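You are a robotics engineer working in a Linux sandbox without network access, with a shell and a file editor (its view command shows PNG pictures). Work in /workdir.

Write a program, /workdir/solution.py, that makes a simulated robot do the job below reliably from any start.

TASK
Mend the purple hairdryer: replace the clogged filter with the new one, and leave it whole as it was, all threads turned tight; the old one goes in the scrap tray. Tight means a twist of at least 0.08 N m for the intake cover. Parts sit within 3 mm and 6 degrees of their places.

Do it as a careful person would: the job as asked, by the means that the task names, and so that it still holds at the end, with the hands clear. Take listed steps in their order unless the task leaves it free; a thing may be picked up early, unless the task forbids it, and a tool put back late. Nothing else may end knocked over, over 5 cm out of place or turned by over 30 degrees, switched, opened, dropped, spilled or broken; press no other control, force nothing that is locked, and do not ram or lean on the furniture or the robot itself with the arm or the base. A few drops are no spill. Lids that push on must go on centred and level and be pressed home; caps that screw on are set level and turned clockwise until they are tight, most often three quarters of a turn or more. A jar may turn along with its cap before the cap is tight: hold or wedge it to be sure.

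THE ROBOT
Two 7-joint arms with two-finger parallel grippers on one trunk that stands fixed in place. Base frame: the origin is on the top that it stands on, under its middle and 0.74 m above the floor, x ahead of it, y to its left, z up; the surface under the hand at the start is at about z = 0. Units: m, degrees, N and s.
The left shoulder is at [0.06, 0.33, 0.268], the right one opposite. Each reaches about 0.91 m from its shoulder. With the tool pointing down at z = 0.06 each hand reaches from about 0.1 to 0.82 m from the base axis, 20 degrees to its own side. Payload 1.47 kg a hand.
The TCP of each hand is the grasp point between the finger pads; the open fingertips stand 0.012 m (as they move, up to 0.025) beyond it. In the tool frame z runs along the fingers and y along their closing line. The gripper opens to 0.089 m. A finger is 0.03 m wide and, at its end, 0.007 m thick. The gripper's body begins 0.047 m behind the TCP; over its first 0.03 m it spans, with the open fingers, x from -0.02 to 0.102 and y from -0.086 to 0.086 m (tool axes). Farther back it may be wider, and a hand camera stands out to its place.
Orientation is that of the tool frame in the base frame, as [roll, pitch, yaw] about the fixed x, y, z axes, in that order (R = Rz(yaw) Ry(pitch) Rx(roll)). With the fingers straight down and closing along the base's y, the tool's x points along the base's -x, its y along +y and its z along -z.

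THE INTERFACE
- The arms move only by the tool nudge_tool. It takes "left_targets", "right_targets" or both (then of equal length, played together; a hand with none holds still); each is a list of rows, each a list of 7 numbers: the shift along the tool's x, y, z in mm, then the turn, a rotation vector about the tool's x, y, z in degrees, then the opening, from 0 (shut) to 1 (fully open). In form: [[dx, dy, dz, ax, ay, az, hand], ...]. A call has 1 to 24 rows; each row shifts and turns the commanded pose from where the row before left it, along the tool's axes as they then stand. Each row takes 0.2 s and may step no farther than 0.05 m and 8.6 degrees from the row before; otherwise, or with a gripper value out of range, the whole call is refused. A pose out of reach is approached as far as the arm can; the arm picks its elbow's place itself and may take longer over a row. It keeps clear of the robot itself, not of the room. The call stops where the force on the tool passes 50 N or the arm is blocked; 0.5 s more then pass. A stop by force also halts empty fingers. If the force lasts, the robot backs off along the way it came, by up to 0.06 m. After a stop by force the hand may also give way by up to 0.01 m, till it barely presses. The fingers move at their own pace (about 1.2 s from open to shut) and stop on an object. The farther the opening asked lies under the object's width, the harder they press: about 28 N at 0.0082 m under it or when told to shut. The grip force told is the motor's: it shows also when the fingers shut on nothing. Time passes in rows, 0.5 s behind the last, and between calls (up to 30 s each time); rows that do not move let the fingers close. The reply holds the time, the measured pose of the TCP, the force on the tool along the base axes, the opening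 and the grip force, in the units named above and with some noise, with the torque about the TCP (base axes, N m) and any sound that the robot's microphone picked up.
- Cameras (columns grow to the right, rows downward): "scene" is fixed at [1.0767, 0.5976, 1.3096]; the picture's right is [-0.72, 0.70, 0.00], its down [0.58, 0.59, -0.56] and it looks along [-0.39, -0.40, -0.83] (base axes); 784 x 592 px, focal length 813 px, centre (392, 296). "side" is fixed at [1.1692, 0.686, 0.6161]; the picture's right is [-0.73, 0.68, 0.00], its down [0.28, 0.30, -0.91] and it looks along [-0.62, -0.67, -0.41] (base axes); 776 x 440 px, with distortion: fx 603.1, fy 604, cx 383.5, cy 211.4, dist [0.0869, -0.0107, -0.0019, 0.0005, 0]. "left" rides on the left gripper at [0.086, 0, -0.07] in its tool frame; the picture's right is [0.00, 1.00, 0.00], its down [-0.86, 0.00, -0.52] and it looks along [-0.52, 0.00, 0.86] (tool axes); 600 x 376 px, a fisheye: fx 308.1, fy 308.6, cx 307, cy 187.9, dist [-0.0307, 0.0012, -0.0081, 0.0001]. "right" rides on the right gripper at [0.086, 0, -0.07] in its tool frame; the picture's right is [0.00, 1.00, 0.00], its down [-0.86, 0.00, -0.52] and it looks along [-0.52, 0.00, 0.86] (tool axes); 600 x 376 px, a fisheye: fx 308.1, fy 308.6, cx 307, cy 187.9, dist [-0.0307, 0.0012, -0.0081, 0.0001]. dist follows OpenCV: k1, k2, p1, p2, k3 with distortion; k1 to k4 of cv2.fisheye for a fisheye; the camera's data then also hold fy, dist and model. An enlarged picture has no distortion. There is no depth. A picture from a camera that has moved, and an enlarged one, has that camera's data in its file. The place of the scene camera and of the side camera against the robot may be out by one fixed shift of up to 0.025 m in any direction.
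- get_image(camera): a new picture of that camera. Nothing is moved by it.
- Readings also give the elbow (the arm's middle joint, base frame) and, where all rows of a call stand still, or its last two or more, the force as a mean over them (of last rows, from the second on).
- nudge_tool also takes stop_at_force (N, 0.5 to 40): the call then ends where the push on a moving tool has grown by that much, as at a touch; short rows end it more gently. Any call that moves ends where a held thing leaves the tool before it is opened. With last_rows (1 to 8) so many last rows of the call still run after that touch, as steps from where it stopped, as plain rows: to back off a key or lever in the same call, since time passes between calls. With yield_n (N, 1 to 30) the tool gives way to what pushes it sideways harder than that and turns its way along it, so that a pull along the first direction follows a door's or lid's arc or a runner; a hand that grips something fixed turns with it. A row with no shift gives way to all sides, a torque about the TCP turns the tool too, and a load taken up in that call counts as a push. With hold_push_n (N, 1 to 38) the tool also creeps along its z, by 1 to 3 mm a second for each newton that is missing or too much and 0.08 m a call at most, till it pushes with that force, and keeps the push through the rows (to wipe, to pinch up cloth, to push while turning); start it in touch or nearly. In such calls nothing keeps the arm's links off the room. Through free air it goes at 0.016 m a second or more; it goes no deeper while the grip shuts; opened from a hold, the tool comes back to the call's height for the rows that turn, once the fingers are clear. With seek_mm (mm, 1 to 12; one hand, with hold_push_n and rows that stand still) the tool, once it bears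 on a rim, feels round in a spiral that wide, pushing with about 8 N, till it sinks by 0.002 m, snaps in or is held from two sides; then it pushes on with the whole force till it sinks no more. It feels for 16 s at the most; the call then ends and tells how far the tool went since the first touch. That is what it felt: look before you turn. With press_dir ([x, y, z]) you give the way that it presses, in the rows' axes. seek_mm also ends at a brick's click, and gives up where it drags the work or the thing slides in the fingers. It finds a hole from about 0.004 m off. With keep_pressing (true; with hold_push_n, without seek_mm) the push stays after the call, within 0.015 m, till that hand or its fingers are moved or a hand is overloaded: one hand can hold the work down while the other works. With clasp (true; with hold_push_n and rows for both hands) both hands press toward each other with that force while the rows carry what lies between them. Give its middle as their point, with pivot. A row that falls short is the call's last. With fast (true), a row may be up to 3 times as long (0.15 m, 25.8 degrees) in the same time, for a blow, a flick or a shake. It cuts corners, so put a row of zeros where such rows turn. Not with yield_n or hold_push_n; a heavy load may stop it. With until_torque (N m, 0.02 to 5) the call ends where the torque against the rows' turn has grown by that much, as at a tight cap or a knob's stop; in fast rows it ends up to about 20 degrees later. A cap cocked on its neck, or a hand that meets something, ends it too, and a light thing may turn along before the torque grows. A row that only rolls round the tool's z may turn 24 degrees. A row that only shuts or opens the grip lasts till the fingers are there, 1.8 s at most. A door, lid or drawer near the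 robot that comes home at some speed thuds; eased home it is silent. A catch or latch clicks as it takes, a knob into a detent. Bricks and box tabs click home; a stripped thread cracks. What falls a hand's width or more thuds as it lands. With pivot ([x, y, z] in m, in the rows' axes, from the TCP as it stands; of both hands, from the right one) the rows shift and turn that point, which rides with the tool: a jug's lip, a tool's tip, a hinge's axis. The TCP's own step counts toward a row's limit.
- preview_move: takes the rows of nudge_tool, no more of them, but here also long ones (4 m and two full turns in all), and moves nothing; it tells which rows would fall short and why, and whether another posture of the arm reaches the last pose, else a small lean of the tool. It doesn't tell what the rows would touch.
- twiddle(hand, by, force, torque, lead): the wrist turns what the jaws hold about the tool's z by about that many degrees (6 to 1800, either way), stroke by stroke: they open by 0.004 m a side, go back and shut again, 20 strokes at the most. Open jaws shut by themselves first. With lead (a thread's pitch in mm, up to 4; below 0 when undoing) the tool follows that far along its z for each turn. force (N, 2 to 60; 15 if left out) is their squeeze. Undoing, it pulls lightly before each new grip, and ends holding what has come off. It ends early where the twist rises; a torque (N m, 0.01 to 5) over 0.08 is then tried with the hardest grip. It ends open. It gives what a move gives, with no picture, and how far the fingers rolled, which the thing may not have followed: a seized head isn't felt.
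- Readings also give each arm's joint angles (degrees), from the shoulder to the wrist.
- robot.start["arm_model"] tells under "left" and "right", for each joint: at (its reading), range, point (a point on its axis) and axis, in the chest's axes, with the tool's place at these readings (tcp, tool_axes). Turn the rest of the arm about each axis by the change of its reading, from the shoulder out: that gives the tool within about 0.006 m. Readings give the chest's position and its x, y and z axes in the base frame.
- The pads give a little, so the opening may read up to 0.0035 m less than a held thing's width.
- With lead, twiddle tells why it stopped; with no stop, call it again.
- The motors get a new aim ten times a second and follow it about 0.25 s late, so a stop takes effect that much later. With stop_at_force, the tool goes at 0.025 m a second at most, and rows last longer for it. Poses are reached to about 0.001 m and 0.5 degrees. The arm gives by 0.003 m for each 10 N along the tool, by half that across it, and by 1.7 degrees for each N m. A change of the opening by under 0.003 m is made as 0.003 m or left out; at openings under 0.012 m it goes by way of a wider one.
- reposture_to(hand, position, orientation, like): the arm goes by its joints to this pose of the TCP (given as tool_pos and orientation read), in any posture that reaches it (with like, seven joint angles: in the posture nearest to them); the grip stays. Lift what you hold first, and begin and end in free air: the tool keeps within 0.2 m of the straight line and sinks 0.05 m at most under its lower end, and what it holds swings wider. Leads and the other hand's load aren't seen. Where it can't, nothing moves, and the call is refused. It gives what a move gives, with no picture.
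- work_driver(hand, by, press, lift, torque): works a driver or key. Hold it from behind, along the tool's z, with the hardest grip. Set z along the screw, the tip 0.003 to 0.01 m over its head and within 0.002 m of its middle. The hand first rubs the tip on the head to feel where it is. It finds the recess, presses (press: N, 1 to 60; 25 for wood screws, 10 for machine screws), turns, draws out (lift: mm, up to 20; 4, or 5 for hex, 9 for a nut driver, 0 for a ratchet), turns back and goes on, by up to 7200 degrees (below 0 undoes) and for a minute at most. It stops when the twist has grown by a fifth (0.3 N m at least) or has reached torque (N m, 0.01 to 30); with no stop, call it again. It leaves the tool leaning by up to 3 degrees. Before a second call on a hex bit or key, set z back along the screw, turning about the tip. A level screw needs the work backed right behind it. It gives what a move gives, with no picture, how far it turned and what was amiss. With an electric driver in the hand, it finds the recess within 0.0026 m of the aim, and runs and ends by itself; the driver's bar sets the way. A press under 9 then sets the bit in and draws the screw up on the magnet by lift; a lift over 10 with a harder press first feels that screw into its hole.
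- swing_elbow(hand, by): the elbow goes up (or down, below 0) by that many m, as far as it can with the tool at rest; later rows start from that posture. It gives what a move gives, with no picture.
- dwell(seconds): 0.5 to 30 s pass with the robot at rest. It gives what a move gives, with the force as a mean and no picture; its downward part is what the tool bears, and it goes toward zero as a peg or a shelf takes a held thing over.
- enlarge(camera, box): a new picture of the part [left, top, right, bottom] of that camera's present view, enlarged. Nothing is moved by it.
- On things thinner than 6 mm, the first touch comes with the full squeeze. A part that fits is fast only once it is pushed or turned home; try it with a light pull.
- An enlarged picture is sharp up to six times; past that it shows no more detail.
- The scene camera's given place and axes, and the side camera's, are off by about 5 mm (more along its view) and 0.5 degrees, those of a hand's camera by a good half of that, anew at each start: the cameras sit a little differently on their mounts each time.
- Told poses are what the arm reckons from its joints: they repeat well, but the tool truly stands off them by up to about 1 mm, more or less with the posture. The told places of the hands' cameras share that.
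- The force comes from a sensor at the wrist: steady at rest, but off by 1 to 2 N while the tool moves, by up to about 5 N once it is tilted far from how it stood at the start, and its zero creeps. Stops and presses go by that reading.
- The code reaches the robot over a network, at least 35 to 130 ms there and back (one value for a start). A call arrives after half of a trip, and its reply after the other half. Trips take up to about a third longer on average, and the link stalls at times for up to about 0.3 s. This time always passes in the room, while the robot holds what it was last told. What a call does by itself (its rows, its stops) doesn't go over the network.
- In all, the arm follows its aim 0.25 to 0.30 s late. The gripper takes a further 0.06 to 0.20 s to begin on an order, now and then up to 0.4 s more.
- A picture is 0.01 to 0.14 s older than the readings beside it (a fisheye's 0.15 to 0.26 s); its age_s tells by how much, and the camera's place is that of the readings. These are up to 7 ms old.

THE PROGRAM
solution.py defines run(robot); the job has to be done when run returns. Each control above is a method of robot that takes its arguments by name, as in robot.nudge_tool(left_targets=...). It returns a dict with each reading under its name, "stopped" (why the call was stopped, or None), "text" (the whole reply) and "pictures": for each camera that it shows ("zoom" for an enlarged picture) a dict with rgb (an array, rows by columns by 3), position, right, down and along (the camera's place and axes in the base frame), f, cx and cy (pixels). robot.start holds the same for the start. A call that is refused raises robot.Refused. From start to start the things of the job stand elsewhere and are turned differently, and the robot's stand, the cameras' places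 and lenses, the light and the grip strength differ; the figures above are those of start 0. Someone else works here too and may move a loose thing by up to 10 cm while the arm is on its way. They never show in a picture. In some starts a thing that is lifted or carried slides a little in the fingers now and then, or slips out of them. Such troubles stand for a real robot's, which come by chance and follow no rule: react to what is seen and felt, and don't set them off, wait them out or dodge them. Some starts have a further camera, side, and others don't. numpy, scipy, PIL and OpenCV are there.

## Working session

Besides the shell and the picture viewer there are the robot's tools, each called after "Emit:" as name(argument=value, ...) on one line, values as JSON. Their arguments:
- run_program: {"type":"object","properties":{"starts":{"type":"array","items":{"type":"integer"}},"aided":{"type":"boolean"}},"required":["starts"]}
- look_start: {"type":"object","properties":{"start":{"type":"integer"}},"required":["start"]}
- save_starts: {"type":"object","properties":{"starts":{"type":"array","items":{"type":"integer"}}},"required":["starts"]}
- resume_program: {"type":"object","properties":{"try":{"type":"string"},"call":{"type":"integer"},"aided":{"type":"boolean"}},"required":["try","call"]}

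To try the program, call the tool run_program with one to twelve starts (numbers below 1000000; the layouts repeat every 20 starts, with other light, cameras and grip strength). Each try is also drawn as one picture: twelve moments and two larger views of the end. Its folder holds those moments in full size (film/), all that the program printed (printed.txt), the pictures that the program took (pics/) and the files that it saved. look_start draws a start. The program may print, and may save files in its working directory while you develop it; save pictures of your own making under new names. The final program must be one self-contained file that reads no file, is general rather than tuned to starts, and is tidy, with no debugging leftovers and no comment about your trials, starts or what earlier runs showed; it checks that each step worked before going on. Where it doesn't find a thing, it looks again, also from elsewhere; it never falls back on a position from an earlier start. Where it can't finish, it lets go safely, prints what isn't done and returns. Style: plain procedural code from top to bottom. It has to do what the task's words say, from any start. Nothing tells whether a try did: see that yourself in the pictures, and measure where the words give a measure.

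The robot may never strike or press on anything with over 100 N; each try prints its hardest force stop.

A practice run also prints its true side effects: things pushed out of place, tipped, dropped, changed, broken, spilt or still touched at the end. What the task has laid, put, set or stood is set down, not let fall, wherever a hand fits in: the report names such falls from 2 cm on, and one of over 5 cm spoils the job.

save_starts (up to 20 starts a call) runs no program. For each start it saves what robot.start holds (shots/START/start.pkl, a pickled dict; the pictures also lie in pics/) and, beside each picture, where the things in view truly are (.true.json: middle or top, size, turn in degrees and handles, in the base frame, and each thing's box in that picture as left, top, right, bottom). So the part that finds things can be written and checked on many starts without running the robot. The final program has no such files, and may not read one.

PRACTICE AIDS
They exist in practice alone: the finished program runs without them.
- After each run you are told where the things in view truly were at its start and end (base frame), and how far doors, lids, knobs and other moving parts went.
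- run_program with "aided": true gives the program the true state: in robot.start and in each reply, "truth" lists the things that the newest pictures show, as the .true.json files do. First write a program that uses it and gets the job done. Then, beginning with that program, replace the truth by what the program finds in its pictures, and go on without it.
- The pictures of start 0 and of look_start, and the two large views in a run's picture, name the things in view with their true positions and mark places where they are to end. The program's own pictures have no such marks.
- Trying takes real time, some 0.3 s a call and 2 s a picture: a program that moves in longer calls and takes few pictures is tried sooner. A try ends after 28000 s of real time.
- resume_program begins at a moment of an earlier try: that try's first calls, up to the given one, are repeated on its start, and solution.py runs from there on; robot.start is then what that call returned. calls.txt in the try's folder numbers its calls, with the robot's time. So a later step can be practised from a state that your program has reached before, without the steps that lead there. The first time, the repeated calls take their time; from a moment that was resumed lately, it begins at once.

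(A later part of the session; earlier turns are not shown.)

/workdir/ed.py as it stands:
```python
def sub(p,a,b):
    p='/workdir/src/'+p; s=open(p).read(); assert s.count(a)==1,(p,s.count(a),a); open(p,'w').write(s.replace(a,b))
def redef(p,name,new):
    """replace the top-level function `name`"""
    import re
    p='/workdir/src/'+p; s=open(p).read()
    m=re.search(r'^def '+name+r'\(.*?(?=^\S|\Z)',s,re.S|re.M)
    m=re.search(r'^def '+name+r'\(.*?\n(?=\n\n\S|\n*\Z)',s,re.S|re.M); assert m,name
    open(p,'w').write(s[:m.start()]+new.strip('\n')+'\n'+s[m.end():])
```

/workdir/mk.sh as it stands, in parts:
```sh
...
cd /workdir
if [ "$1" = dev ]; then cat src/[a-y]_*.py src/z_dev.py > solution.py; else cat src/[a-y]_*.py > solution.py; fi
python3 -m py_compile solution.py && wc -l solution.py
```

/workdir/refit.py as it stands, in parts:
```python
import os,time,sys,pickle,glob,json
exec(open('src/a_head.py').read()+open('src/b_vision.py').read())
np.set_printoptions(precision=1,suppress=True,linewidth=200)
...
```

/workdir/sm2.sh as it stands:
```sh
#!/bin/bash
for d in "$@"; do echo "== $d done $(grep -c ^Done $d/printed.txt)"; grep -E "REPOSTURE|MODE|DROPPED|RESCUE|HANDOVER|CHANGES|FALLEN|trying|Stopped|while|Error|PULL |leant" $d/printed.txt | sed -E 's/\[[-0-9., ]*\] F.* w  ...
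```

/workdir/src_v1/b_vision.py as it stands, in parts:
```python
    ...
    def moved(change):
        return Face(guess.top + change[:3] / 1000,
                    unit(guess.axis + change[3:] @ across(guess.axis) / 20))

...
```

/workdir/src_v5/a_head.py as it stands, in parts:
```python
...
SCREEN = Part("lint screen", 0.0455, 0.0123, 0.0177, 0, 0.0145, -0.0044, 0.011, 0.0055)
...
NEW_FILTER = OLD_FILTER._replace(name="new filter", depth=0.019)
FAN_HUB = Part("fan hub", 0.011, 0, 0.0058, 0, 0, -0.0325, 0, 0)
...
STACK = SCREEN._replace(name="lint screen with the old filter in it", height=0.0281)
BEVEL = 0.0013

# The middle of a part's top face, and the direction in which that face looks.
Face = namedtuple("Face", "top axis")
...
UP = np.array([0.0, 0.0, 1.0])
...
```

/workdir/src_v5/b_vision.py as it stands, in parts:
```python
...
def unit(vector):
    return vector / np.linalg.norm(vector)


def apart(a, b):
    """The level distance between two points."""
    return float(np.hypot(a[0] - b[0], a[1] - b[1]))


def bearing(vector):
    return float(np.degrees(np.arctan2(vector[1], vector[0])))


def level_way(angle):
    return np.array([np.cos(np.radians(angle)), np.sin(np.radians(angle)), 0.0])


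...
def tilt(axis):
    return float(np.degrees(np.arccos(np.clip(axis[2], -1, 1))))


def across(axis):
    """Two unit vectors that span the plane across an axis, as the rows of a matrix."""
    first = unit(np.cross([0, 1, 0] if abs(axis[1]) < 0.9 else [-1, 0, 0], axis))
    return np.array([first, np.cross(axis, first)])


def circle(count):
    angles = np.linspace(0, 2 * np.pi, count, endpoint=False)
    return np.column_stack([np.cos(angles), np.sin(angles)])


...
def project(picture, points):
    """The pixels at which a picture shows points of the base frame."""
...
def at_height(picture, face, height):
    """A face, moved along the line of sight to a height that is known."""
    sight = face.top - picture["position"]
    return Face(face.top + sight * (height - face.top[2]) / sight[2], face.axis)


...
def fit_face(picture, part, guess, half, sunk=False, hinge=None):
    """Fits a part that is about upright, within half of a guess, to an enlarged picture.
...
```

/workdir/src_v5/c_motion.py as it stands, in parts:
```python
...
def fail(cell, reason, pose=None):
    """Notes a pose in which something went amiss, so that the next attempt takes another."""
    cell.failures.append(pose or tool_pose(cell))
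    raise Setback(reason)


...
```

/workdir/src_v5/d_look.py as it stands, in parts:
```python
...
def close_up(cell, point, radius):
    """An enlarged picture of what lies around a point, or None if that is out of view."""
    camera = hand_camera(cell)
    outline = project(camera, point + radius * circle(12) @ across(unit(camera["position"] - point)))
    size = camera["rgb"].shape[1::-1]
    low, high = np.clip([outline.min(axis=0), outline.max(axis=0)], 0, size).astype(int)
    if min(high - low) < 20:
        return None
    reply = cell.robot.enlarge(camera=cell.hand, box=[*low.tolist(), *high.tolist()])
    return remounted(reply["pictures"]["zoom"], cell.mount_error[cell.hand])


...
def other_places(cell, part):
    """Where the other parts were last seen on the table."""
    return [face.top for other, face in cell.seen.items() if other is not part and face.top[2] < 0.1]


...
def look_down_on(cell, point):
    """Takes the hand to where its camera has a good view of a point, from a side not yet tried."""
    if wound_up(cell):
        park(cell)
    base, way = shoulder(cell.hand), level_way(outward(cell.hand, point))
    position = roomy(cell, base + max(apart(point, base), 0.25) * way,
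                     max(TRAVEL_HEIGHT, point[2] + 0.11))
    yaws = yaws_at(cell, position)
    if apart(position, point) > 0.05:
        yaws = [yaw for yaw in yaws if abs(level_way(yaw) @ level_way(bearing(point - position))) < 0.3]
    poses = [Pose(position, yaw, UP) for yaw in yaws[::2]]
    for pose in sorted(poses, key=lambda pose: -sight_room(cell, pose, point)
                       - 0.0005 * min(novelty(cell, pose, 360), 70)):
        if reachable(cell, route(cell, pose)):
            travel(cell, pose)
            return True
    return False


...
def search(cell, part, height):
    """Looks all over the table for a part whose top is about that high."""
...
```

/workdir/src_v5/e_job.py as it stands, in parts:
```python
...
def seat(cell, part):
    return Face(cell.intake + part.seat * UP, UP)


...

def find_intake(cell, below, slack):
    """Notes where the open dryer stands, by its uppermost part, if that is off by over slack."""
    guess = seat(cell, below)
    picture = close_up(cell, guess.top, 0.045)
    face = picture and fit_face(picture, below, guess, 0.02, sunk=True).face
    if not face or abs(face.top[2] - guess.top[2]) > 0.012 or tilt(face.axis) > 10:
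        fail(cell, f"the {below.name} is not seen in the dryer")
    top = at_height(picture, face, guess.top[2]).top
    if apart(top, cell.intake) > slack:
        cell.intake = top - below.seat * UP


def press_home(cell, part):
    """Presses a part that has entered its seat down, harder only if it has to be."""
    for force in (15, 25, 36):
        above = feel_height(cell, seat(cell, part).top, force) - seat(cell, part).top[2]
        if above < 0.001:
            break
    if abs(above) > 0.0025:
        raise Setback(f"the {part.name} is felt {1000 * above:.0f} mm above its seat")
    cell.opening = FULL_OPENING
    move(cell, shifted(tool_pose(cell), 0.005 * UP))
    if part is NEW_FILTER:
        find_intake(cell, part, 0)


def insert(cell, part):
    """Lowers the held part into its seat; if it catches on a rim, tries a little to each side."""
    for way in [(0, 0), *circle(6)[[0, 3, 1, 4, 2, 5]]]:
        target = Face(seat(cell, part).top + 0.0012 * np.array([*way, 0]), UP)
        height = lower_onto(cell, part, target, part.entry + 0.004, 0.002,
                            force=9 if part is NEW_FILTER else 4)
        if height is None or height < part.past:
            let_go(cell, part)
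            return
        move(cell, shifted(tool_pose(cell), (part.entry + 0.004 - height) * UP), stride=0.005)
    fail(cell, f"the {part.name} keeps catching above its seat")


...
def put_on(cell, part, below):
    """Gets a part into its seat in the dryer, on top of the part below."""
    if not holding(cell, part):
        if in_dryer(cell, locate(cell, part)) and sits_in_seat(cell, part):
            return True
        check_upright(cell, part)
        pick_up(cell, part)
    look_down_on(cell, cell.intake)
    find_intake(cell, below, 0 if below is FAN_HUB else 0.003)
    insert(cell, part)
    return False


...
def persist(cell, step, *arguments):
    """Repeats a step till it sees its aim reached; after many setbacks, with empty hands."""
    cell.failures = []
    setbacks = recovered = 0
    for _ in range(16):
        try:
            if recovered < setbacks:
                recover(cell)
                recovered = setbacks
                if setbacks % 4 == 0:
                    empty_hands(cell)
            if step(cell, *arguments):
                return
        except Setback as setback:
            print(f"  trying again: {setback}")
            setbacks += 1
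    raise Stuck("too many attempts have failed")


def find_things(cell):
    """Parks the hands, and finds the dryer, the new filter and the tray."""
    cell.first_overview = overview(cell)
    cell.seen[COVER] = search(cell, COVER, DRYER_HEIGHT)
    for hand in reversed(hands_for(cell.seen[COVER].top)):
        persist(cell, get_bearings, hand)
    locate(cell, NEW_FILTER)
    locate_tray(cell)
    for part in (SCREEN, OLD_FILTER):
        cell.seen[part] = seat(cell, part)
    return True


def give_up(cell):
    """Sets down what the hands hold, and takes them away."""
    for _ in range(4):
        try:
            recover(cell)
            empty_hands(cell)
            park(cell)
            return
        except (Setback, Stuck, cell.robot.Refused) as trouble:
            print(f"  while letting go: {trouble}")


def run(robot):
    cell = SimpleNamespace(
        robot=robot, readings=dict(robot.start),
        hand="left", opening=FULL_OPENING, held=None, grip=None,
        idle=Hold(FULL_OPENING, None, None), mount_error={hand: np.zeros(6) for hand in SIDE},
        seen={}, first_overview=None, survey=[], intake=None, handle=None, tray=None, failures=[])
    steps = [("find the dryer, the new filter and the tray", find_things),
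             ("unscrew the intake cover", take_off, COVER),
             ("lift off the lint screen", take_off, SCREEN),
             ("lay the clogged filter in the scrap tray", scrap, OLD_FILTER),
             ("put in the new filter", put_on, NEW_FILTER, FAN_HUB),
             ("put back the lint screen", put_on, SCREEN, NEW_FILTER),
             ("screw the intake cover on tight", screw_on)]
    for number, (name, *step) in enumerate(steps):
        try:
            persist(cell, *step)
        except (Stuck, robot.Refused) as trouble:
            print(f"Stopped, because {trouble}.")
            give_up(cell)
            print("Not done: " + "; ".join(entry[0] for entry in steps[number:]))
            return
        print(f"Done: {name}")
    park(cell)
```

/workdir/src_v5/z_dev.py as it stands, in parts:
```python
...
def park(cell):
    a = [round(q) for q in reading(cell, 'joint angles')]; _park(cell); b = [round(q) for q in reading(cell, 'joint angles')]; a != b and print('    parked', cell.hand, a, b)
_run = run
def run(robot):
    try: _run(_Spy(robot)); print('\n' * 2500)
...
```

```bash
cd /workdir && cat > p1.py <<'E'
from ed import *
sub('d_look.py','''    outline = project(camera, point + radius * circle(12) @ across(unit(camera["position"] - point)))
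''','''    sight = unit(camera["position"] - point)
    outline = project(camera, point + radius * circle(12) @ across(sight))
''')
sub('d_look.py','''    return [face.top for other, face in cell.seen.items() if other is not part and face.top[2] < 0.1]
''','''    return [face.top for other, face in cell.seen.items() if other != part and face.top[2] < 0.1]
''')
sub('d_look.py','''        yaws = [yaw for yaw in yaws if abs(level_way(yaw) @ level_way(bearing(point - position))) < 0.3]
''','''        aside = level_way(bearing(point - position))
        yaws = [yaw for yaw in yaws if abs(level_way(yaw) @ aside) < 0.3]
''')
sub('e_job.py','''        except Setback as setback:
''','''        except (Setback, cell.robot.Refused) as setback:
''')
sub('e_job.py','''        except (Setback, Stuck, cell.robot.Refused) as trouble:
''','''        except Exception as trouble:
''')
sub('e_job.py','''        except (Stuck, robot.Refused) as trouble:
''','''        except Exception as trouble:
''')
sub('e_job.py','''def find_things(cell):''','''def withdraw(cell):
    """Takes the hand away from the work."""
    park(cell)
    return True


def find_things(cell):''')
sub('e_job.py','''             ("screw the intake cover on tight", screw_on)]
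''','''             ("screw the intake cover on tight", screw_on),
             ("take the hands clear", withdraw)]
''')
sub('e_job.py','''        print(f"Done: {name}")
    park(cell)
''','''        print(f"Done: {name}")
''')
sub('z_dev.py','''_run = run
''','''_gu = give_up
def give_up(cell):
    import traceback, sys; traceback.print_exc(file=sys.stdout); _gu(cell)
_run = run
''')
E
python3 p1.py && ./mk.sh dev
```

```text
1829 solution.py
```

Emit:
run_program(starts=[152,153,154,155,156,157,158,159,160,161,162,164], aided=true)

```text
start 152: the program ran to its end; ended at 667 s after 420 calls; force stops 0; side effects: none; picture: runs/052_start152/film.png
truly, at the start (base frame, m): new filter middle [0.694, 0.079, 0.021], turned 180.0 degrees; intake cover middle [0.553, 0.064, 0.173], turned 180.0 degrees; scrap top [0.158, 0.167, 0.004], turned 161.0 degrees; purple hairdryer middle [0.492, 0.064, 0.093], turned 180.0 degrees; dryer holder middle [0.509, 0.064, 0.07], turned 180.0 degrees; scrap tray middle [0.158, 0.167, 0.012], turned 161.0 degrees
truly, at the end (base frame, m): new filter middle [0.553, 0.063, 0.169], turned -178.0 degrees; lint screen middle [0.553, 0.063, 0.178], turned -160.0 degrees; intake cover middle [0.553, 0.064, 0.173], turned 139.0 degrees; clogged filter middle [0.156, 0.168, 0.017], turned 159.0 degrees; scrap top [0.158, 0.167, 0.004], turned 161.0 degrees

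start 153: the program ran to its end; ended at 638 s after 402 calls; force stops 0; side effects: none; picture: runs/052_start153/film.png
truly, at the start (base frame, m): new filter middle [0.476, -0.223, 0.021], turned 135.0 degrees; intake cover middle [0.366, -0.133, 0.173], turned 135.0 degrees; scrap top [0.087, 0.168, 0.004], turned 144.0 degrees; purple hairdryer middle [0.322, -0.09, 0.093], turned 135.0 degrees; dryer holder middle [0.335, -0.102, 0.07], turned 135.0 degrees; dryer service board middle [0.321, -0.223, 0.004], turned 135.0 degrees; dryer leaflet middle [0.29, -0.572, 0.133], turned 135.0 degrees
truly, at the end (base frame, m): new filter middle [0.366, -0.133, 0.169], turned 152.0 degrees; lint screen middle [0.365, -0.133, 0.178], turned -1.0 degrees; intake cover middle [0.366, -0.133, 0.173], turned 72.0 degrees; clogged filter middle [0.085, 0.168, 0.017], turned 84.0 degrees; scrap top [0.087, 0.168, 0.004], turned 144.0 degrees; dryer leaflet middle [0.29, -0.572, 0.133], turned 135.0 degrees

start 154: the program ran to its end; ended at 560 s after 349 calls; force stops 0; side effects: none; picture: runs/052_start154/film.png
truly, at the start (base frame, m): new filter middle [0.547, -0.223, 0.021], turned 135.0 degrees; intake cover middle [0.436, -0.133, 0.173], turned 135.0 degrees; scrap top [0.126, 0.108, 0.004], turned 123.0 degrees; purple hairdryer middle [0.393, -0.09, 0.093], turned 135.0 degrees; dryer service board middle [0.391, -0.223, 0.004], turned 135.0 degrees; dryer holder middle [0.405, -0.102, 0.07], turned 135.0 degrees; dryer leaflet middle [0.361, -0.578, 0.133], turned 134.0 degrees
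truly, at the end (base frame, m): new filter middle [0.437, -0.132, 0.169], turned -144.0 degrees; lint screen middle [0.436, -0.132, 0.178], turned 131.0 degrees; intake cover middle [0.436, -0.133, 0.173], turned -117.0 degrees; clogged filter middle [0.125, 0.108, 0.017], turned -171.0 degrees; scrap top [0.126, 0.108, 0.004], turned 123.0 degrees; dryer leaflet middle [0.361, -0.578, 0.133], turned 134.0 degrees

start 155: the program ran to its end; ended at 550 s after 365 calls; force stops 0; side effects: none; picture: runs/052_start155/film.png
truly, at the start (base frame, m): new filter middle [0.547, -0.223, 0.021], turned 135.0 degrees; intake cover middle [0.436, -0.133, 0.173], turned 135.0 degrees; scrap top [0.135, 0.105, 0.004], turned 165.0 degrees; purple hairdryer middle [0.393, -0.09, 0.093], turned 135.0 degrees; dryer service board middle [0.391, -0.223, 0.004], turned 135.0 degrees; dryer holder middle [0.405, -0.102, 0.07], turned 135.0 degrees; dryer leaflet middle [0.36, -0.574, 0.133], turned 135.0 degrees
truly, at the end (base frame, m): new filter middle [0.437, -0.132, 0.169], turned 77.0 degrees; lint screen middle [0.437, -0.132, 0.178], turned 167.0 degrees; intake cover middle [0.437, -0.133, 0.173], turned 143.0 degrees; clogged filter middle [0.137, 0.105, 0.017], turned -172.0 degrees; scrap top [0.135, 0.105, 0.004], turned 165.0 degrees; dryer leaflet middle [0.36, -0.574, 0.133], turned 135.0 degrees

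start 156: the program ran to its end; ended at 521 s after 328 calls; force stops 0; side effects: none; picture: runs/052_start156/film.png
truly, at the start (base frame, m): new filter middle [0.694, 0.079, 0.021], turned 180.0 degrees; intake cover middle [0.553, 0.064, 0.173], turned 180.0 degrees; scrap top [0.164, -0.006, 0.004], turned 157.0 degrees; purple hairdryer middle [0.492, 0.064, 0.093], turned 180.0 degrees; dryer holder middle [0.509, 0.064, 0.07], turned 180.0 degrees
truly, at the end (base frame, m): new filter middle [0.553, 0.064, 0.169], turned 173.0 degrees; lint screen middle [0.553, 0.064, 0.178], turned 74.0 degrees; intake cover middle [0.553, 0.064, 0.173], turned 153.0 degrees; clogged filter middle [0.165, -0.006, 0.017], turned 137.0 degrees; scrap top [0.164, -0.006, 0.004], turned 157.0 degrees

start 157: the program ran to its end; ended at 560 s after 335 calls; force stops 0; side effects: none; picture: runs/052_start157/film.png
truly, at the start (base frame, m): new filter middle [0.694, 0.079, 0.021], turned 180.0 degrees; intake cover middle [0.553, 0.064, 0.173], turned 180.0 degrees; scrap top [0.16, 0.165, 0.004], turned -157.0 degrees; purple hairdryer middle [0.492, 0.064, 0.093], turned 180.0 degrees; dryer holder middle [0.509, 0.064, 0.07], turned 180.0 degrees; scrap tray middle [0.16, 0.165, 0.012], turned -157.0 degrees; dryer service board middle [0.584, -0.031, 0.004], turned 180.0 degrees
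truly, at the end (base frame, m): new filter middle [0.553, 0.063, 0.169], turned 174.0 degrees; intake cover middle [0.553, 0.064, 0.173], turned 137.0 degrees; clogged filter middle [0.16, 0.165, 0.017], turned -120.0 degrees; scrap top [0.16, 0.165, 0.004], turned -157.0 degrees

start 158: the program ran to its end; ended at 525 s after 326 calls; force stops 0; side effects: none; picture: runs/052_start158/film.png
truly, at the start (base frame, m): new filter middle [0.694, 0.079, 0.021], turned 180.0 degrees; intake cover middle [0.553, 0.064, 0.173], turned 180.0 degrees; scrap top [0.172, 0.156, 0.004], turned 174.0 degrees; purple hairdryer middle [0.492, 0.064, 0.093], turned 180.0 degrees; dryer holder middle [0.509, 0.064, 0.07], turned 180.0 degrees; scrap tray middle [0.172, 0.156, 0.012], turned 174.0 degrees
truly, at the end (base frame, m): new filter middle [0.554, 0.064, 0.169], turned 174.0 degrees; lint screen middle [0.554, 0.064, 0.178], turned 79.0 degrees; intake cover middle [0.553, 0.064, 0.173], turned 152.0 degrees; clogged filter middle [0.172, 0.156, 0.017], turned -138.0 degrees; scrap top [0.172, 0.156, 0.004], turned 174.0 degrees

start 159: the program ran to its end; ended at 487 s after 314 calls; force stops 0; side effects: none; picture: runs/052_start159/film.png
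truly, at the start (base frame, m): new filter middle [0.694, 0.079, 0.021], turned 180.0 degrees; intake cover middle [0.553, 0.064, 0.173], turned 180.0 degrees; scrap top [0.141, 0.121, 0.004], turned -159.0 degrees; purple hairdryer middle [0.492, 0.064, 0.093], turned 180.0 degrees
truly, at the end (base frame, m): new filter middle [0.554, 0.065, 0.169], turned 174.0 degrees; lint screen middle [0.553, 0.065, 0.178], turned 54.0 degrees; intake cover middle [0.553, 0.065, 0.173], turned 173.0 degrees; clogged filter middle [0.142, 0.123, 0.017], turned 145.0 degrees; scrap top [0.141, 0.121, 0.004], turned -159.0 degrees

start 160: the program ran to its end; ended at 521 s after 329 calls; force stops 0; side effects: none; picture: runs/052_start160/film.png
truly, at the start (base frame, m): new filter middle [0.694, 0.079, 0.021], turned 180.0 degrees; intake cover middle [0.553, 0.064, 0.173], turned 180.0 degrees; scrap top [0.149, 0.096, 0.004], turned 154.0 degrees; purple hairdryer middle [0.492, 0.064, 0.093], turned 180.0 degrees; scrap tray middle [0.149, 0.096, 0.012], turned 154.0 degrees; dryer holder middle [0.509, 0.064, 0.07], turned 180.0 degrees
truly, at the end (base frame, m): intake cover middle [0.553, 0.065, 0.173], turned 153.0 degrees; clogged filter middle [0.15, 0.098, 0.017], turned 139.0 degrees; scrap top [0.149, 0.096, 0.004], turned 154.0 degrees

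start 161: the program ran to its end; ended at 619 s after 374 calls; force stops 0; side effects: none; picture: runs/052_start161/film.png
truly, at the start (base frame, m): new filter middle [0.694, 0.079, 0.021], turned 180.0 degrees; intake cover middle [0.553, 0.064, 0.173], turned 180.0 degrees; scrap top [0.179, 0.1, 0.004], turned 171.0 degrees; purple hairdryer middle [0.491, 0.064, 0.093], turned 180.0 degrees; dryer holder middle [0.509, 0.064, 0.07], turned -180.0 degrees; dryer service board middle [0.584, -0.031, 0.004], turned -180.0 degrees
truly, at the end (base frame, m): new filter middle [0.553, 0.064, 0.169], turned 173.0 degrees; lint screen middle [0.553, 0.064, 0.178], turned 92.0 degrees; intake cover middle [0.553, 0.064, 0.173], turned 124.0 degrees; clogged filter middle [0.179, 0.1, 0.017], turned -44.0 degrees; scrap top [0.179, 0.1, 0.004], turned 171.0 degrees

start 162: the program ran to its end; ended at 444 s after 293 calls; force stops 0; side effects: none; picture: runs/052_start162/film.png
truly, at the start (base frame, m): new filter middle [0.476, -0.223, 0.021], turned 135.0 degrees; intake cover middle [0.366, -0.133, 0.173], turned 135.0 degrees; scrap top [0.076, 0.161, 0.004], turned 139.0 degrees; purple hairdryer middle [0.322, -0.09, 0.093], turned 135.0 degrees; dryer holder middle [0.335, -0.102, 0.07], turned 135.0 degrees; dryer service board middle [0.321, -0.223, 0.004], turned 135.0 degrees; dryer leaflet middle [0.29, -0.572, 0.133], turned 135.0 degrees
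truly, at the end (base frame, m): new filter middle [0.367, -0.132, 0.169], turned 154.0 degrees; intake cover middle [0.366, -0.133, 0.173], turned 95.0 degrees; clogged filter middle [0.077, 0.162, 0.017], turned 85.0 degrees; scrap top [0.076, 0.161, 0.004], turned 139.0 degrees; dryer leaflet middle [0.29, -0.572, 0.133], turned 135.0 degrees

start 164: the program ran to its end; ended at 456 s after 303 calls; force stops 0; side effects: none; picture: runs/052_start164/film.png
truly, at the start (base frame, m): new filter middle [0.511, -0.187, 0.021], turned 135.0 degrees; intake cover middle [0.401, -0.098, 0.173], turned 135.0 degrees; scrap top [0.087, 0.121, 0.004], turned 118.0 degrees; purple hairdryer middle [0.358, -0.055, 0.093], turned 135.0 degrees; dryer leaflet middle [0.326, -0.537, 0.133], turned 135.0 degrees; dryer service board middle [0.356, -0.187, 0.004], turned 135.0 degrees; dryer holder middle [0.37, -0.067, 0.07], turned 135.0 degrees
truly, at the end (base frame, m): new filter middle [0.402, -0.097, 0.169], turned -148.0 degrees; intake cover middle [0.401, -0.098, 0.173], turned -162.0 degrees; clogged filter middle [0.087, 0.12, 0.017], turned 128.0 degrees; scrap top [0.087, 0.121, 0.004], turned 118.0 degrees; dryer leaflet middle [0.326, -0.537, 0.133], turned 135.0 degrees
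```

```bash
cd /workdir; W=150 H=16 ./sm2.sh runs/052_start*; for d in runs/052_start*; do echo $(basename $d) lowered: $(grep 'lowered' $d/printed.txt | awk '{print $NF}' | tr '\n' ' ') felt: $(grep felt $d/printed.txt | awk '$4!="False"{print $2":"$4}' | tr '\n' ' '); done
```

```text
== runs/052_start152 done 8
 1     REPOSTURE 76 right ([-40, -16, 106, 90, 15, 86, -11], 0.5459) -> ([-8, -10, -10, 99, -2, 90, 1], 0.566) None
 1     PULL APART 148
 1   trying again: the new filter is no longer seen where it was
 1     CHANGES 267 [[668, 40], [700, 100], [196, 192], [496, -32], [184, 132], [368, -76], [468, -112], [408, 40]]
== runs/052_start153 done 8
 1   trying again: the lint screen is no longer seen where it was
 1     CHANGES 247 [[484, -216], [400, -252], [132, 180], [264, 4], [224, -32], [0, 376], [24, -364], [72, 216]]
 1   trying again: the lint screen is no longer seen where it was
 1     RESCUE 278 left axis [-0.5 -0.  -0.8] lean 33 yaw -133
 1   trying again: the lint screen stood where it is hard to get at
== runs/052_start154 done 8
 1   trying again: the new filter is no longer seen where it was
 1     CHANGES 188 [[548, -236], [520, -304], [156, 72], [384, -288], [316, -280], [88, 84], [112, -204], [240, -68]]
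 1   trying again: the fan hub is not seen in the dryer
== runs/052_start155 done 8
 1   trying again: the right hand was stopped: stopped in row 11 (right hand): the held thing left the tool; the commanded pose is now the measured one
 1   trying again: the fan hub is not seen in the dryer
 1   trying again: the intake cover is no longer seen where it was
 1     CHANGES 305 [[552, -236], [556, -68], [176, 76], [248, -116], [168, 136], [-16, 20], [-60, 236], [-60, 380]]
== runs/052_start156 done 8
== runs/052_start157 done 8
 1     REPOSTURE 181 right ([12, 17, 77, 90, -17, 86, -94], 0.5449) -> ([-12, -10, -7, 99, -1, 90, 1], 0.5662) None
== runs/052_start158 done 8
== runs/052_start159 done 8
== runs/052_start160 done 8
== runs/052_start161 done 8
 1     PULL APART 134
== runs/052_start162 done 8
== runs/052_start164 done 8
 1   trying again: the fan hub is not seen in the dryer
052_start152 lowered: 2.9 18.9 6.8 -3.8 -0.2 5.2 6.3 5.8 5.2 4.5 felt: 2:0.5 15:-7.0 15:-5.1 2:0.2
052_start153 lowered: 3.3 5.1 -0.2 5.3 -1.2 None 11.9 4.3 felt: 2:-0.3 15:-6.8 2:-0.1
052_start154 lowered: 3.5 6.6 0.1 4.8 None 10.1 11.4 11.8 12.0 5.0 felt: 2:0.0 15:-7.0 2:0.0
052_start155 lowered: -4.4 6.3 0.0 5.0 None 4.4 felt: 2:0.0 15:-6.7 2:-0.1
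052_start156 lowered: 3.3 5.3 -0.4 5.0 None 10.4 10.4 4.4 felt: 2:0.3 15:-6.9 2:0.2
052_start157 lowered: 2.7 6.2 -0.6 5.2 None 10.7 11.9 4.5 felt: 2:0.8 15:-6.7 2:0.2
052_start158 lowered: 4.1 8.1 -0.1 5.2 -0.4 11.1 11.4 4.2 felt: 2:0.2 15:-6.7 2:0.2
052_start159 lowered: 3.3 5.4 -0.7 5.7 None 4.3 felt: 2:0.0 15:-6.7 2:0.1
052_start160 lowered: 3.6 -0.8 -0.5 4.8 None 11.1 10.9 4.5 felt: 2:-0.2 15:-6.9 2:-0.3
052_start161 lowered: 3.1 12.2 -0.9 3.6 -0.3 6.3 None 4.5 felt: 2:-0.2 15:-7.0 2:0.2
052_start162 lowered: 3.6 5.2 -0.2 5.7 -0.5 4.6 felt: 2:0.2 15:-6.8 2:0.3
052_start164 lowered: 4.4 6.4 0.1 5.6 None 4.3 felt: 2:-0.1 15:-6.7 2:0.2
```

```bash
cd /workdir && cat > t11.py <<'E'
import re,sys,numpy as np
np.set_printoptions(precision=1,suppress=True,sign=' ')
V=lambda s:np.array([float(x) for x in re.search(r'\[([^\]]*)\]',s).group(1).split()])[:2]
A=[]
for d in sys.argv[1:]:
    L=[l for l in open(d+'/printed.txt').read().split('\n') if l.strip()]
    if not any('Done: screw' in l for l in L): continue
    cal={l.split()[1]:V(l) for l in L if l.startswith('    cal')}
    hub=[V(l) for l in L if 'fan hub [' in l][-1]
    i=max(i for i,l in enumerate(L) if 'lowered intake cover' in l)
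    hand=[l for l in L[:i] if 'grasped' in l][-1].split()[2]
    j=[k for k,l in enumerate(L) if 'Done: put in' in l][0]; fil=V(L[j-1])
    n=sum('lowered intake cover' in l for l in L[j:])
    fin=np.mean([V(l) for l in L[i:] if re.search(r's intake cover \[',l)][1:3],axis=0)
    ns=sum('lowered lint' in l for l in L[j:]); k=max(i for i,l in enumerate(L) if 'Done: put back' in l); scr=V([l for l in L[:k] if 's lint screen [' in l][-1])
    A.append(np.r_[cal[hand]-fin,list(cal.values())[-1]-fin,hub-fin,fil-fin,scr-fin]); print(d[-3:],hand[0],n,ns,A[-1])
A=np.array(A); print('mean',A.mean(0)); print('rms',np.sqrt((A**2).reshape(len(A),-1,2).sum(2).mean(0)).round(2).tolist())
E
python3 t11.py runs/05[012]_*
```

```text
131 l 1 1 [ 0.4 -0.1  0.4 -0.1  0.   1.1  1.1 -0.7  0.7 -0.6]
132 l 1 1 [ 0.5  0.2  0.5  0.2  0.1  0.8  1.9 -0.5  1.5 -0.4]
133 r 1 1 [ 0.  -0.4  0.  -0.4 -0.1 -0.7  1.9  0.9  0.6  1. ]
134 r 5 1 [ 0.4  0.2  0.4  0.2  0.8 -0.8  0.8  0.9  1.   1.2]
136 l 1 1 [-0.2 -0.4 -0.2 -0.4 -1.3 -0.9  0.3 -0.3 -0.2 -0.8]
137 l 3 1 [ 0.4 -0.5  0.4 -0.5  0.1  0.6  1.8 -0.5  1.5 -0.1]
138 l 3 1 [ 0.3  0.2  0.3  0.2  0.5 -0.1  1.7 -1.1  0.7 -0.3]
139 l 3 1 [-0.2  0.  -0.2  0.   0.3  0.3  1.2 -1.3  1.6 -0.5]
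140 l 1 1 [ 0.  -0.1  0.  -0.1 -0.4 -0.8  1.  -0.5  0.9 -1. ]
141 l 3 1 [ 0.4  0.3  0.4  0.3  0.1 -0.2  1.1 -0.4  0.8 -0.2]
142 r 3 1 [ 0.2 -0.1  0.2 -0.1  0.9 -2.1  1.6  0.3  1.6  0.1]
133 r 1 1 [-0.1 -0.6 -0.1 -0.6 -0.6 -1.9  0.2 -0.2  0.4  1.1]
134 r 1 1 [-0.6 -0.6 -0.6 -0.6  0.1 -1.  -0.4 -0.2  0.1 -0.2]
135 r 1 1 [ 0.1 -0.1  0.1 -0.1  0.6 -0.8  0.1  0.6  0.4  0.8]
143 l 1 3 [ 0.5 -0.5  0.5 -0.5  0.4  0.5  1.4 -1.2  0.3 -0.1]
144 r 1 1 [-0.3 -0.9 -0.3 -0.9  0.2 -1.9 -0.2  0.1  0.2 -0.5]
145 l 1 1 [-0.1  0.3 -0.1  0.3 -0.8  0.2  0.5  0.8  0.   0.2]
146 r 1 1 [ 0.2  0.5  0.2  0.5 -0.6  0.3  1.2  0.6  0.2  1. ]
147 r 3 1 [ 0.  -0.3  0.  -0.3  0.8 -0.4  0.8  1.1  1.   1.1]
148 l 1 1 [ 0.1  0.2  0.1  0.2 -0.2  0.8  1.9 -0.4  0.8  0.2]
149 r 3 1 [ 0.6 -0.2  0.6 -0.2  1.2 -0.9  0.8  0.9  1.3  0.7]
150 l 1 1 [-0.4  0.  -0.4  0.  -1.   0.1  0.4  0.2  0.6  0. ]
151 l 3 1 [ 0.2 -0.1  0.2 -0.1 -0.4  0.5  1.8  0.1  2.   0.4]
152 l 1 3 [-0.2 -0.8 -0.2 -0.8 -1.   0.1  0.2 -0.1 -1.   0. ]
153 r 2 2 [ 0.  -0.7  0.  -0.7 -1.  -1.1  0.8  0.2  1.1 -0.2]
154 r 5 1 [-0.4 -0.2 -0.4 -0.2  0.4 -1.  -0.1  1.   0.1  0.4]
155 r 1 1 [-0.2 -0.7 -0.2 -0.7 -0.5 -0.8  1.7  0.   1.7  0.1]
156 l 3 1 [ 0.7  0.2  0.7  0.2  0.5  0.4  1.  -0.4  1.  -0.4]
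157 l 3 1 [ 0.   0.4  0.   0.4 -0.4  0.2  1.5 -1.   1.1 -0.8]
158 l 3 1 [ 0.   0.   0.   0.   0.1  0.3  1.8 -0.8  1.8 -0.2]
159 l 1 1 [-0.1  0.4 -0.1  0.4 -0.2  1.1  0.9 -0.5  0.9 -0.2]
160 l 3 1 [-0.5 -0.7 -0.5 -0.7 -0.3  0.   1.2  0.   1.1  0. ]
161 l 1 1 [-0.1  0.6 -0.1  0.6  0.   1.9  1.5  0.7  1.2  0.5]
162 r 1 1 [-0.1  0.6 -0.1  0.6 -0.3 -1.1  1.2  0.7  1.7  0.7]
164 r 1 1 [-0.1 -0.8 -0.1 -0.8  0.4 -1.2  0.2  0.5  0.9  0.5]
mean [ 0.  -0.1  0.  -0.1 -0.  -0.2  1.  -0.   0.8  0.1]
rms [0.55, 0.55, 1.11, 1.36, 1.21]
```

```bash
cd /workdir && cat > p1.py <<'E'
from ed import *
s=open('/workdir/src/e_job.py').read().replace('def find_intake(','def find_in_dryer(');open('/workdir/src/e_job.py','w').write(s)
redef('e_job.py','find_in_dryer','''
def find_in_dryer(cell, part):
    """The face of the uppermost part in the open dryer; notes it if the dryer has been moved."""
    guess = seat(cell, part)
    picture = close_up(cell, guess.top, 0.045)
    face = picture and fit_face(picture, part, guess, 0.02, sunk=True).face
    if not face or abs(face.top[2] - guess.top[2]) > 0.012 or tilt(face.axis) > 10:
        fail(cell, f"the {part.name} is not seen in the dryer")
    top = at_height(picture, face, guess.top[2]).top
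    if apart(top, cell.intake) > PLAY:
        cell.intake = top - part.seat * UP
    return Face(top, UP)
''')
sub('a_head.py','''BEVEL = 0.0013
''','''BEVEL = 0.0013
PLAY = 0.0035
''')
sub('e_job.py','''        find_intake(cell, part, 0)
''','''        cell.seen[part] = find_in_dryer(cell, part)
''')
sub('e_job.py','''    find_intake(cell, below, 0 if below is FAN_HUB else 0.003)
''','''    find_in_dryer(cell, below)
''')
sub('e_job.py','''    """Lowers the held part into its seat; if it catches on a rim, tries a little to each side."""
    for way in [(0, 0), *circle(6)[[0, 3, 1, 4, 2, 5]]]:
        target = Face(seat(cell, part).top + 0.0012 * np.array([*way, 0]), UP)
''','''    """Lowers the held part into its seat; if it catches on a rim, tries a little to each side.

    The screen goes over the filter, which has some play in the dryer.
    """
    middle = seat(cell, part).top
    if part is SCREEN and apart(cell.seen[NEW_FILTER].top, middle) < PLAY:
        middle[:2] = cell.seen[NEW_FILTER].top[:2]
    for way in [(0, 0), *circle(6)[[0, 3, 1, 4, 2, 5]]]:
        target = Face(middle + 0.0012 * np.array([*way, 0]), UP)
''')
E
python3 p1.py && ./mk.sh dev;  grep -v '^$' runs/052_start153/printed.txt | grep -v preview | sed -n '/Done: put in/,/hard to get/p' | cut -c1-150 | head -24; grep -v '^$' runs/052_start155/printed.txt | grep -v preview | grep -B3 -A8 'held thing left' | cut -c1-150 | head -16
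```

```text
1837 solution.py
Done: put in the new filter
    225 320s lint screen [153.  -42.4  20.7] tilt 0.6 n 88 q 0.96 T [154, -42, 14] tilt 0 err [-1.  -0.4  0.7] 0.2s
    229 334s lint screen [153.5 -41.8  18.9] tilt 0.2 n 90 q 0.99 T [154, -42, 14] tilt 0 err [-0.5  0.2 -1.1] 0.1s
    233 338s lint screen None T [220, -14, 14] tilt 0 0.2s
  trying again: the lint screen is no longer seen where it was
    238 344s lint screen None T [220, -14, 14] tilt 0 0.6s
    fallen? 238 lint screen None ([0.22, -0.014, 0.014], 0)
    241 350s lint screen None T [220, -14, 14] tilt 0 0.6s
    fallen? 241 lint screen None ([0.22, -0.014, 0.014], 0)
    parked right [90, -35, -17, 140, -10, 74, -5] [4, -11, -21, 99, -4, 91, 3]
    CHANGES 247 [[484.0, -216.0], [400.0, -252.0], [132.0, 180.0], [264.0, 4.0], [224.0, -32.0], [0.0, 376.0], [24.0, -364.0], [72.0, 216.0]]
    250 361s lint screen None T [220, -14, 14] tilt 0 0.3s
    fallen? 250 lint screen None ([0.22, -0.014, 0.014], 0)
    253 367s lint screen None T [220, -14, 14] tilt 0 0.3s
    fallen? 253 lint screen None ([0.22, -0.014, 0.014], 0)
    256 371s lint screen None T [220, -14, 14] tilt 0 0.3s
    fallen? 256 lint screen None ([0.22, -0.014, 0.014], 0)
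    259 377s lint screen None T [220, -14, 14] tilt 0 0.3s
    fallen? 259 lint screen None ([0.22, -0.014, 0.014], 0)
    262 382s lint screen [219.2 -15.1  20.3] tilt 0.9 n 77 q 0.80 T [220, -14, 14] tilt 0 err [-0.8 -1.1  0.3] 0.2s
    parked right [28, -18, 27, 126, 9, 71, 7] [-3, -10, -15, 99, -2, 91, 2]
    268 402s lint screen None T [220, -14, 14] tilt 0 0.2s
  trying again: the lint screen is no longer seen where it was
    274 413s lint screen [218.9 -14.6  20.7] tilt 0.6 n 90 q 0.99 T [220, -14, 14] tilt 0 err [-1.1 -0.6  0.7] 0.2s
    198 297s new filter [ 547.7 -220.3   33.8] tilt 0.2 n 255 q 0.56 T [547, -223, 21] tilt 0 err [ 0.7  2.7 -0.2] 0.5s
    settled 8 [ 0.  -0.7  1. ]
    grasped 207 right 0.0387 [-0.1, 0.0, 2.4]
    # 208 nudge_tool right [0.5464, -0.2212, 0.2635] F [0.1, 0.1, -0.1] T [-0.02, 0.02, 0.01] w 0.034 ['heard: thud', 'stopped in row 11 (right hand):
  trying again: the right hand was stopped: stopped in row 11 (right hand): the held thing left the tool; the commanded pose is now the measured one
    212 311s new filter [ 545.8 -222.9   35.8] tilt 0.2 n 222 q 0.49 T [544, -225, 21] tilt 0 err [1.8 2.1 1.8] 0.7s
    fallen? 212 new filter None ([0.544, -0.225, 0.021], 0)
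    215 315s new filter [ 545.2 -222.7   34.3] tilt 0.1 n 262 q 0.61 T [544, -225, 21] tilt 0 err [1.2 2.3 0.3] 0.5s
    219 320s new filter [ 545.4 -222.8   33.7] tilt 0.3 n 267 q 0.56 T [544, -225, 21] tilt 0 err [ 1.4  2.2 -0.3] 0.5s
    settled 0 [ 0.4 -0.1 -0.3]
    grasped 220 right 0.0387 [0.0, 0.2, 0.4]
    224 328s fan hub None T [393, -90, 93] tilt 0 0.3s
  trying again: the fan hub is not seen in the dryer
```

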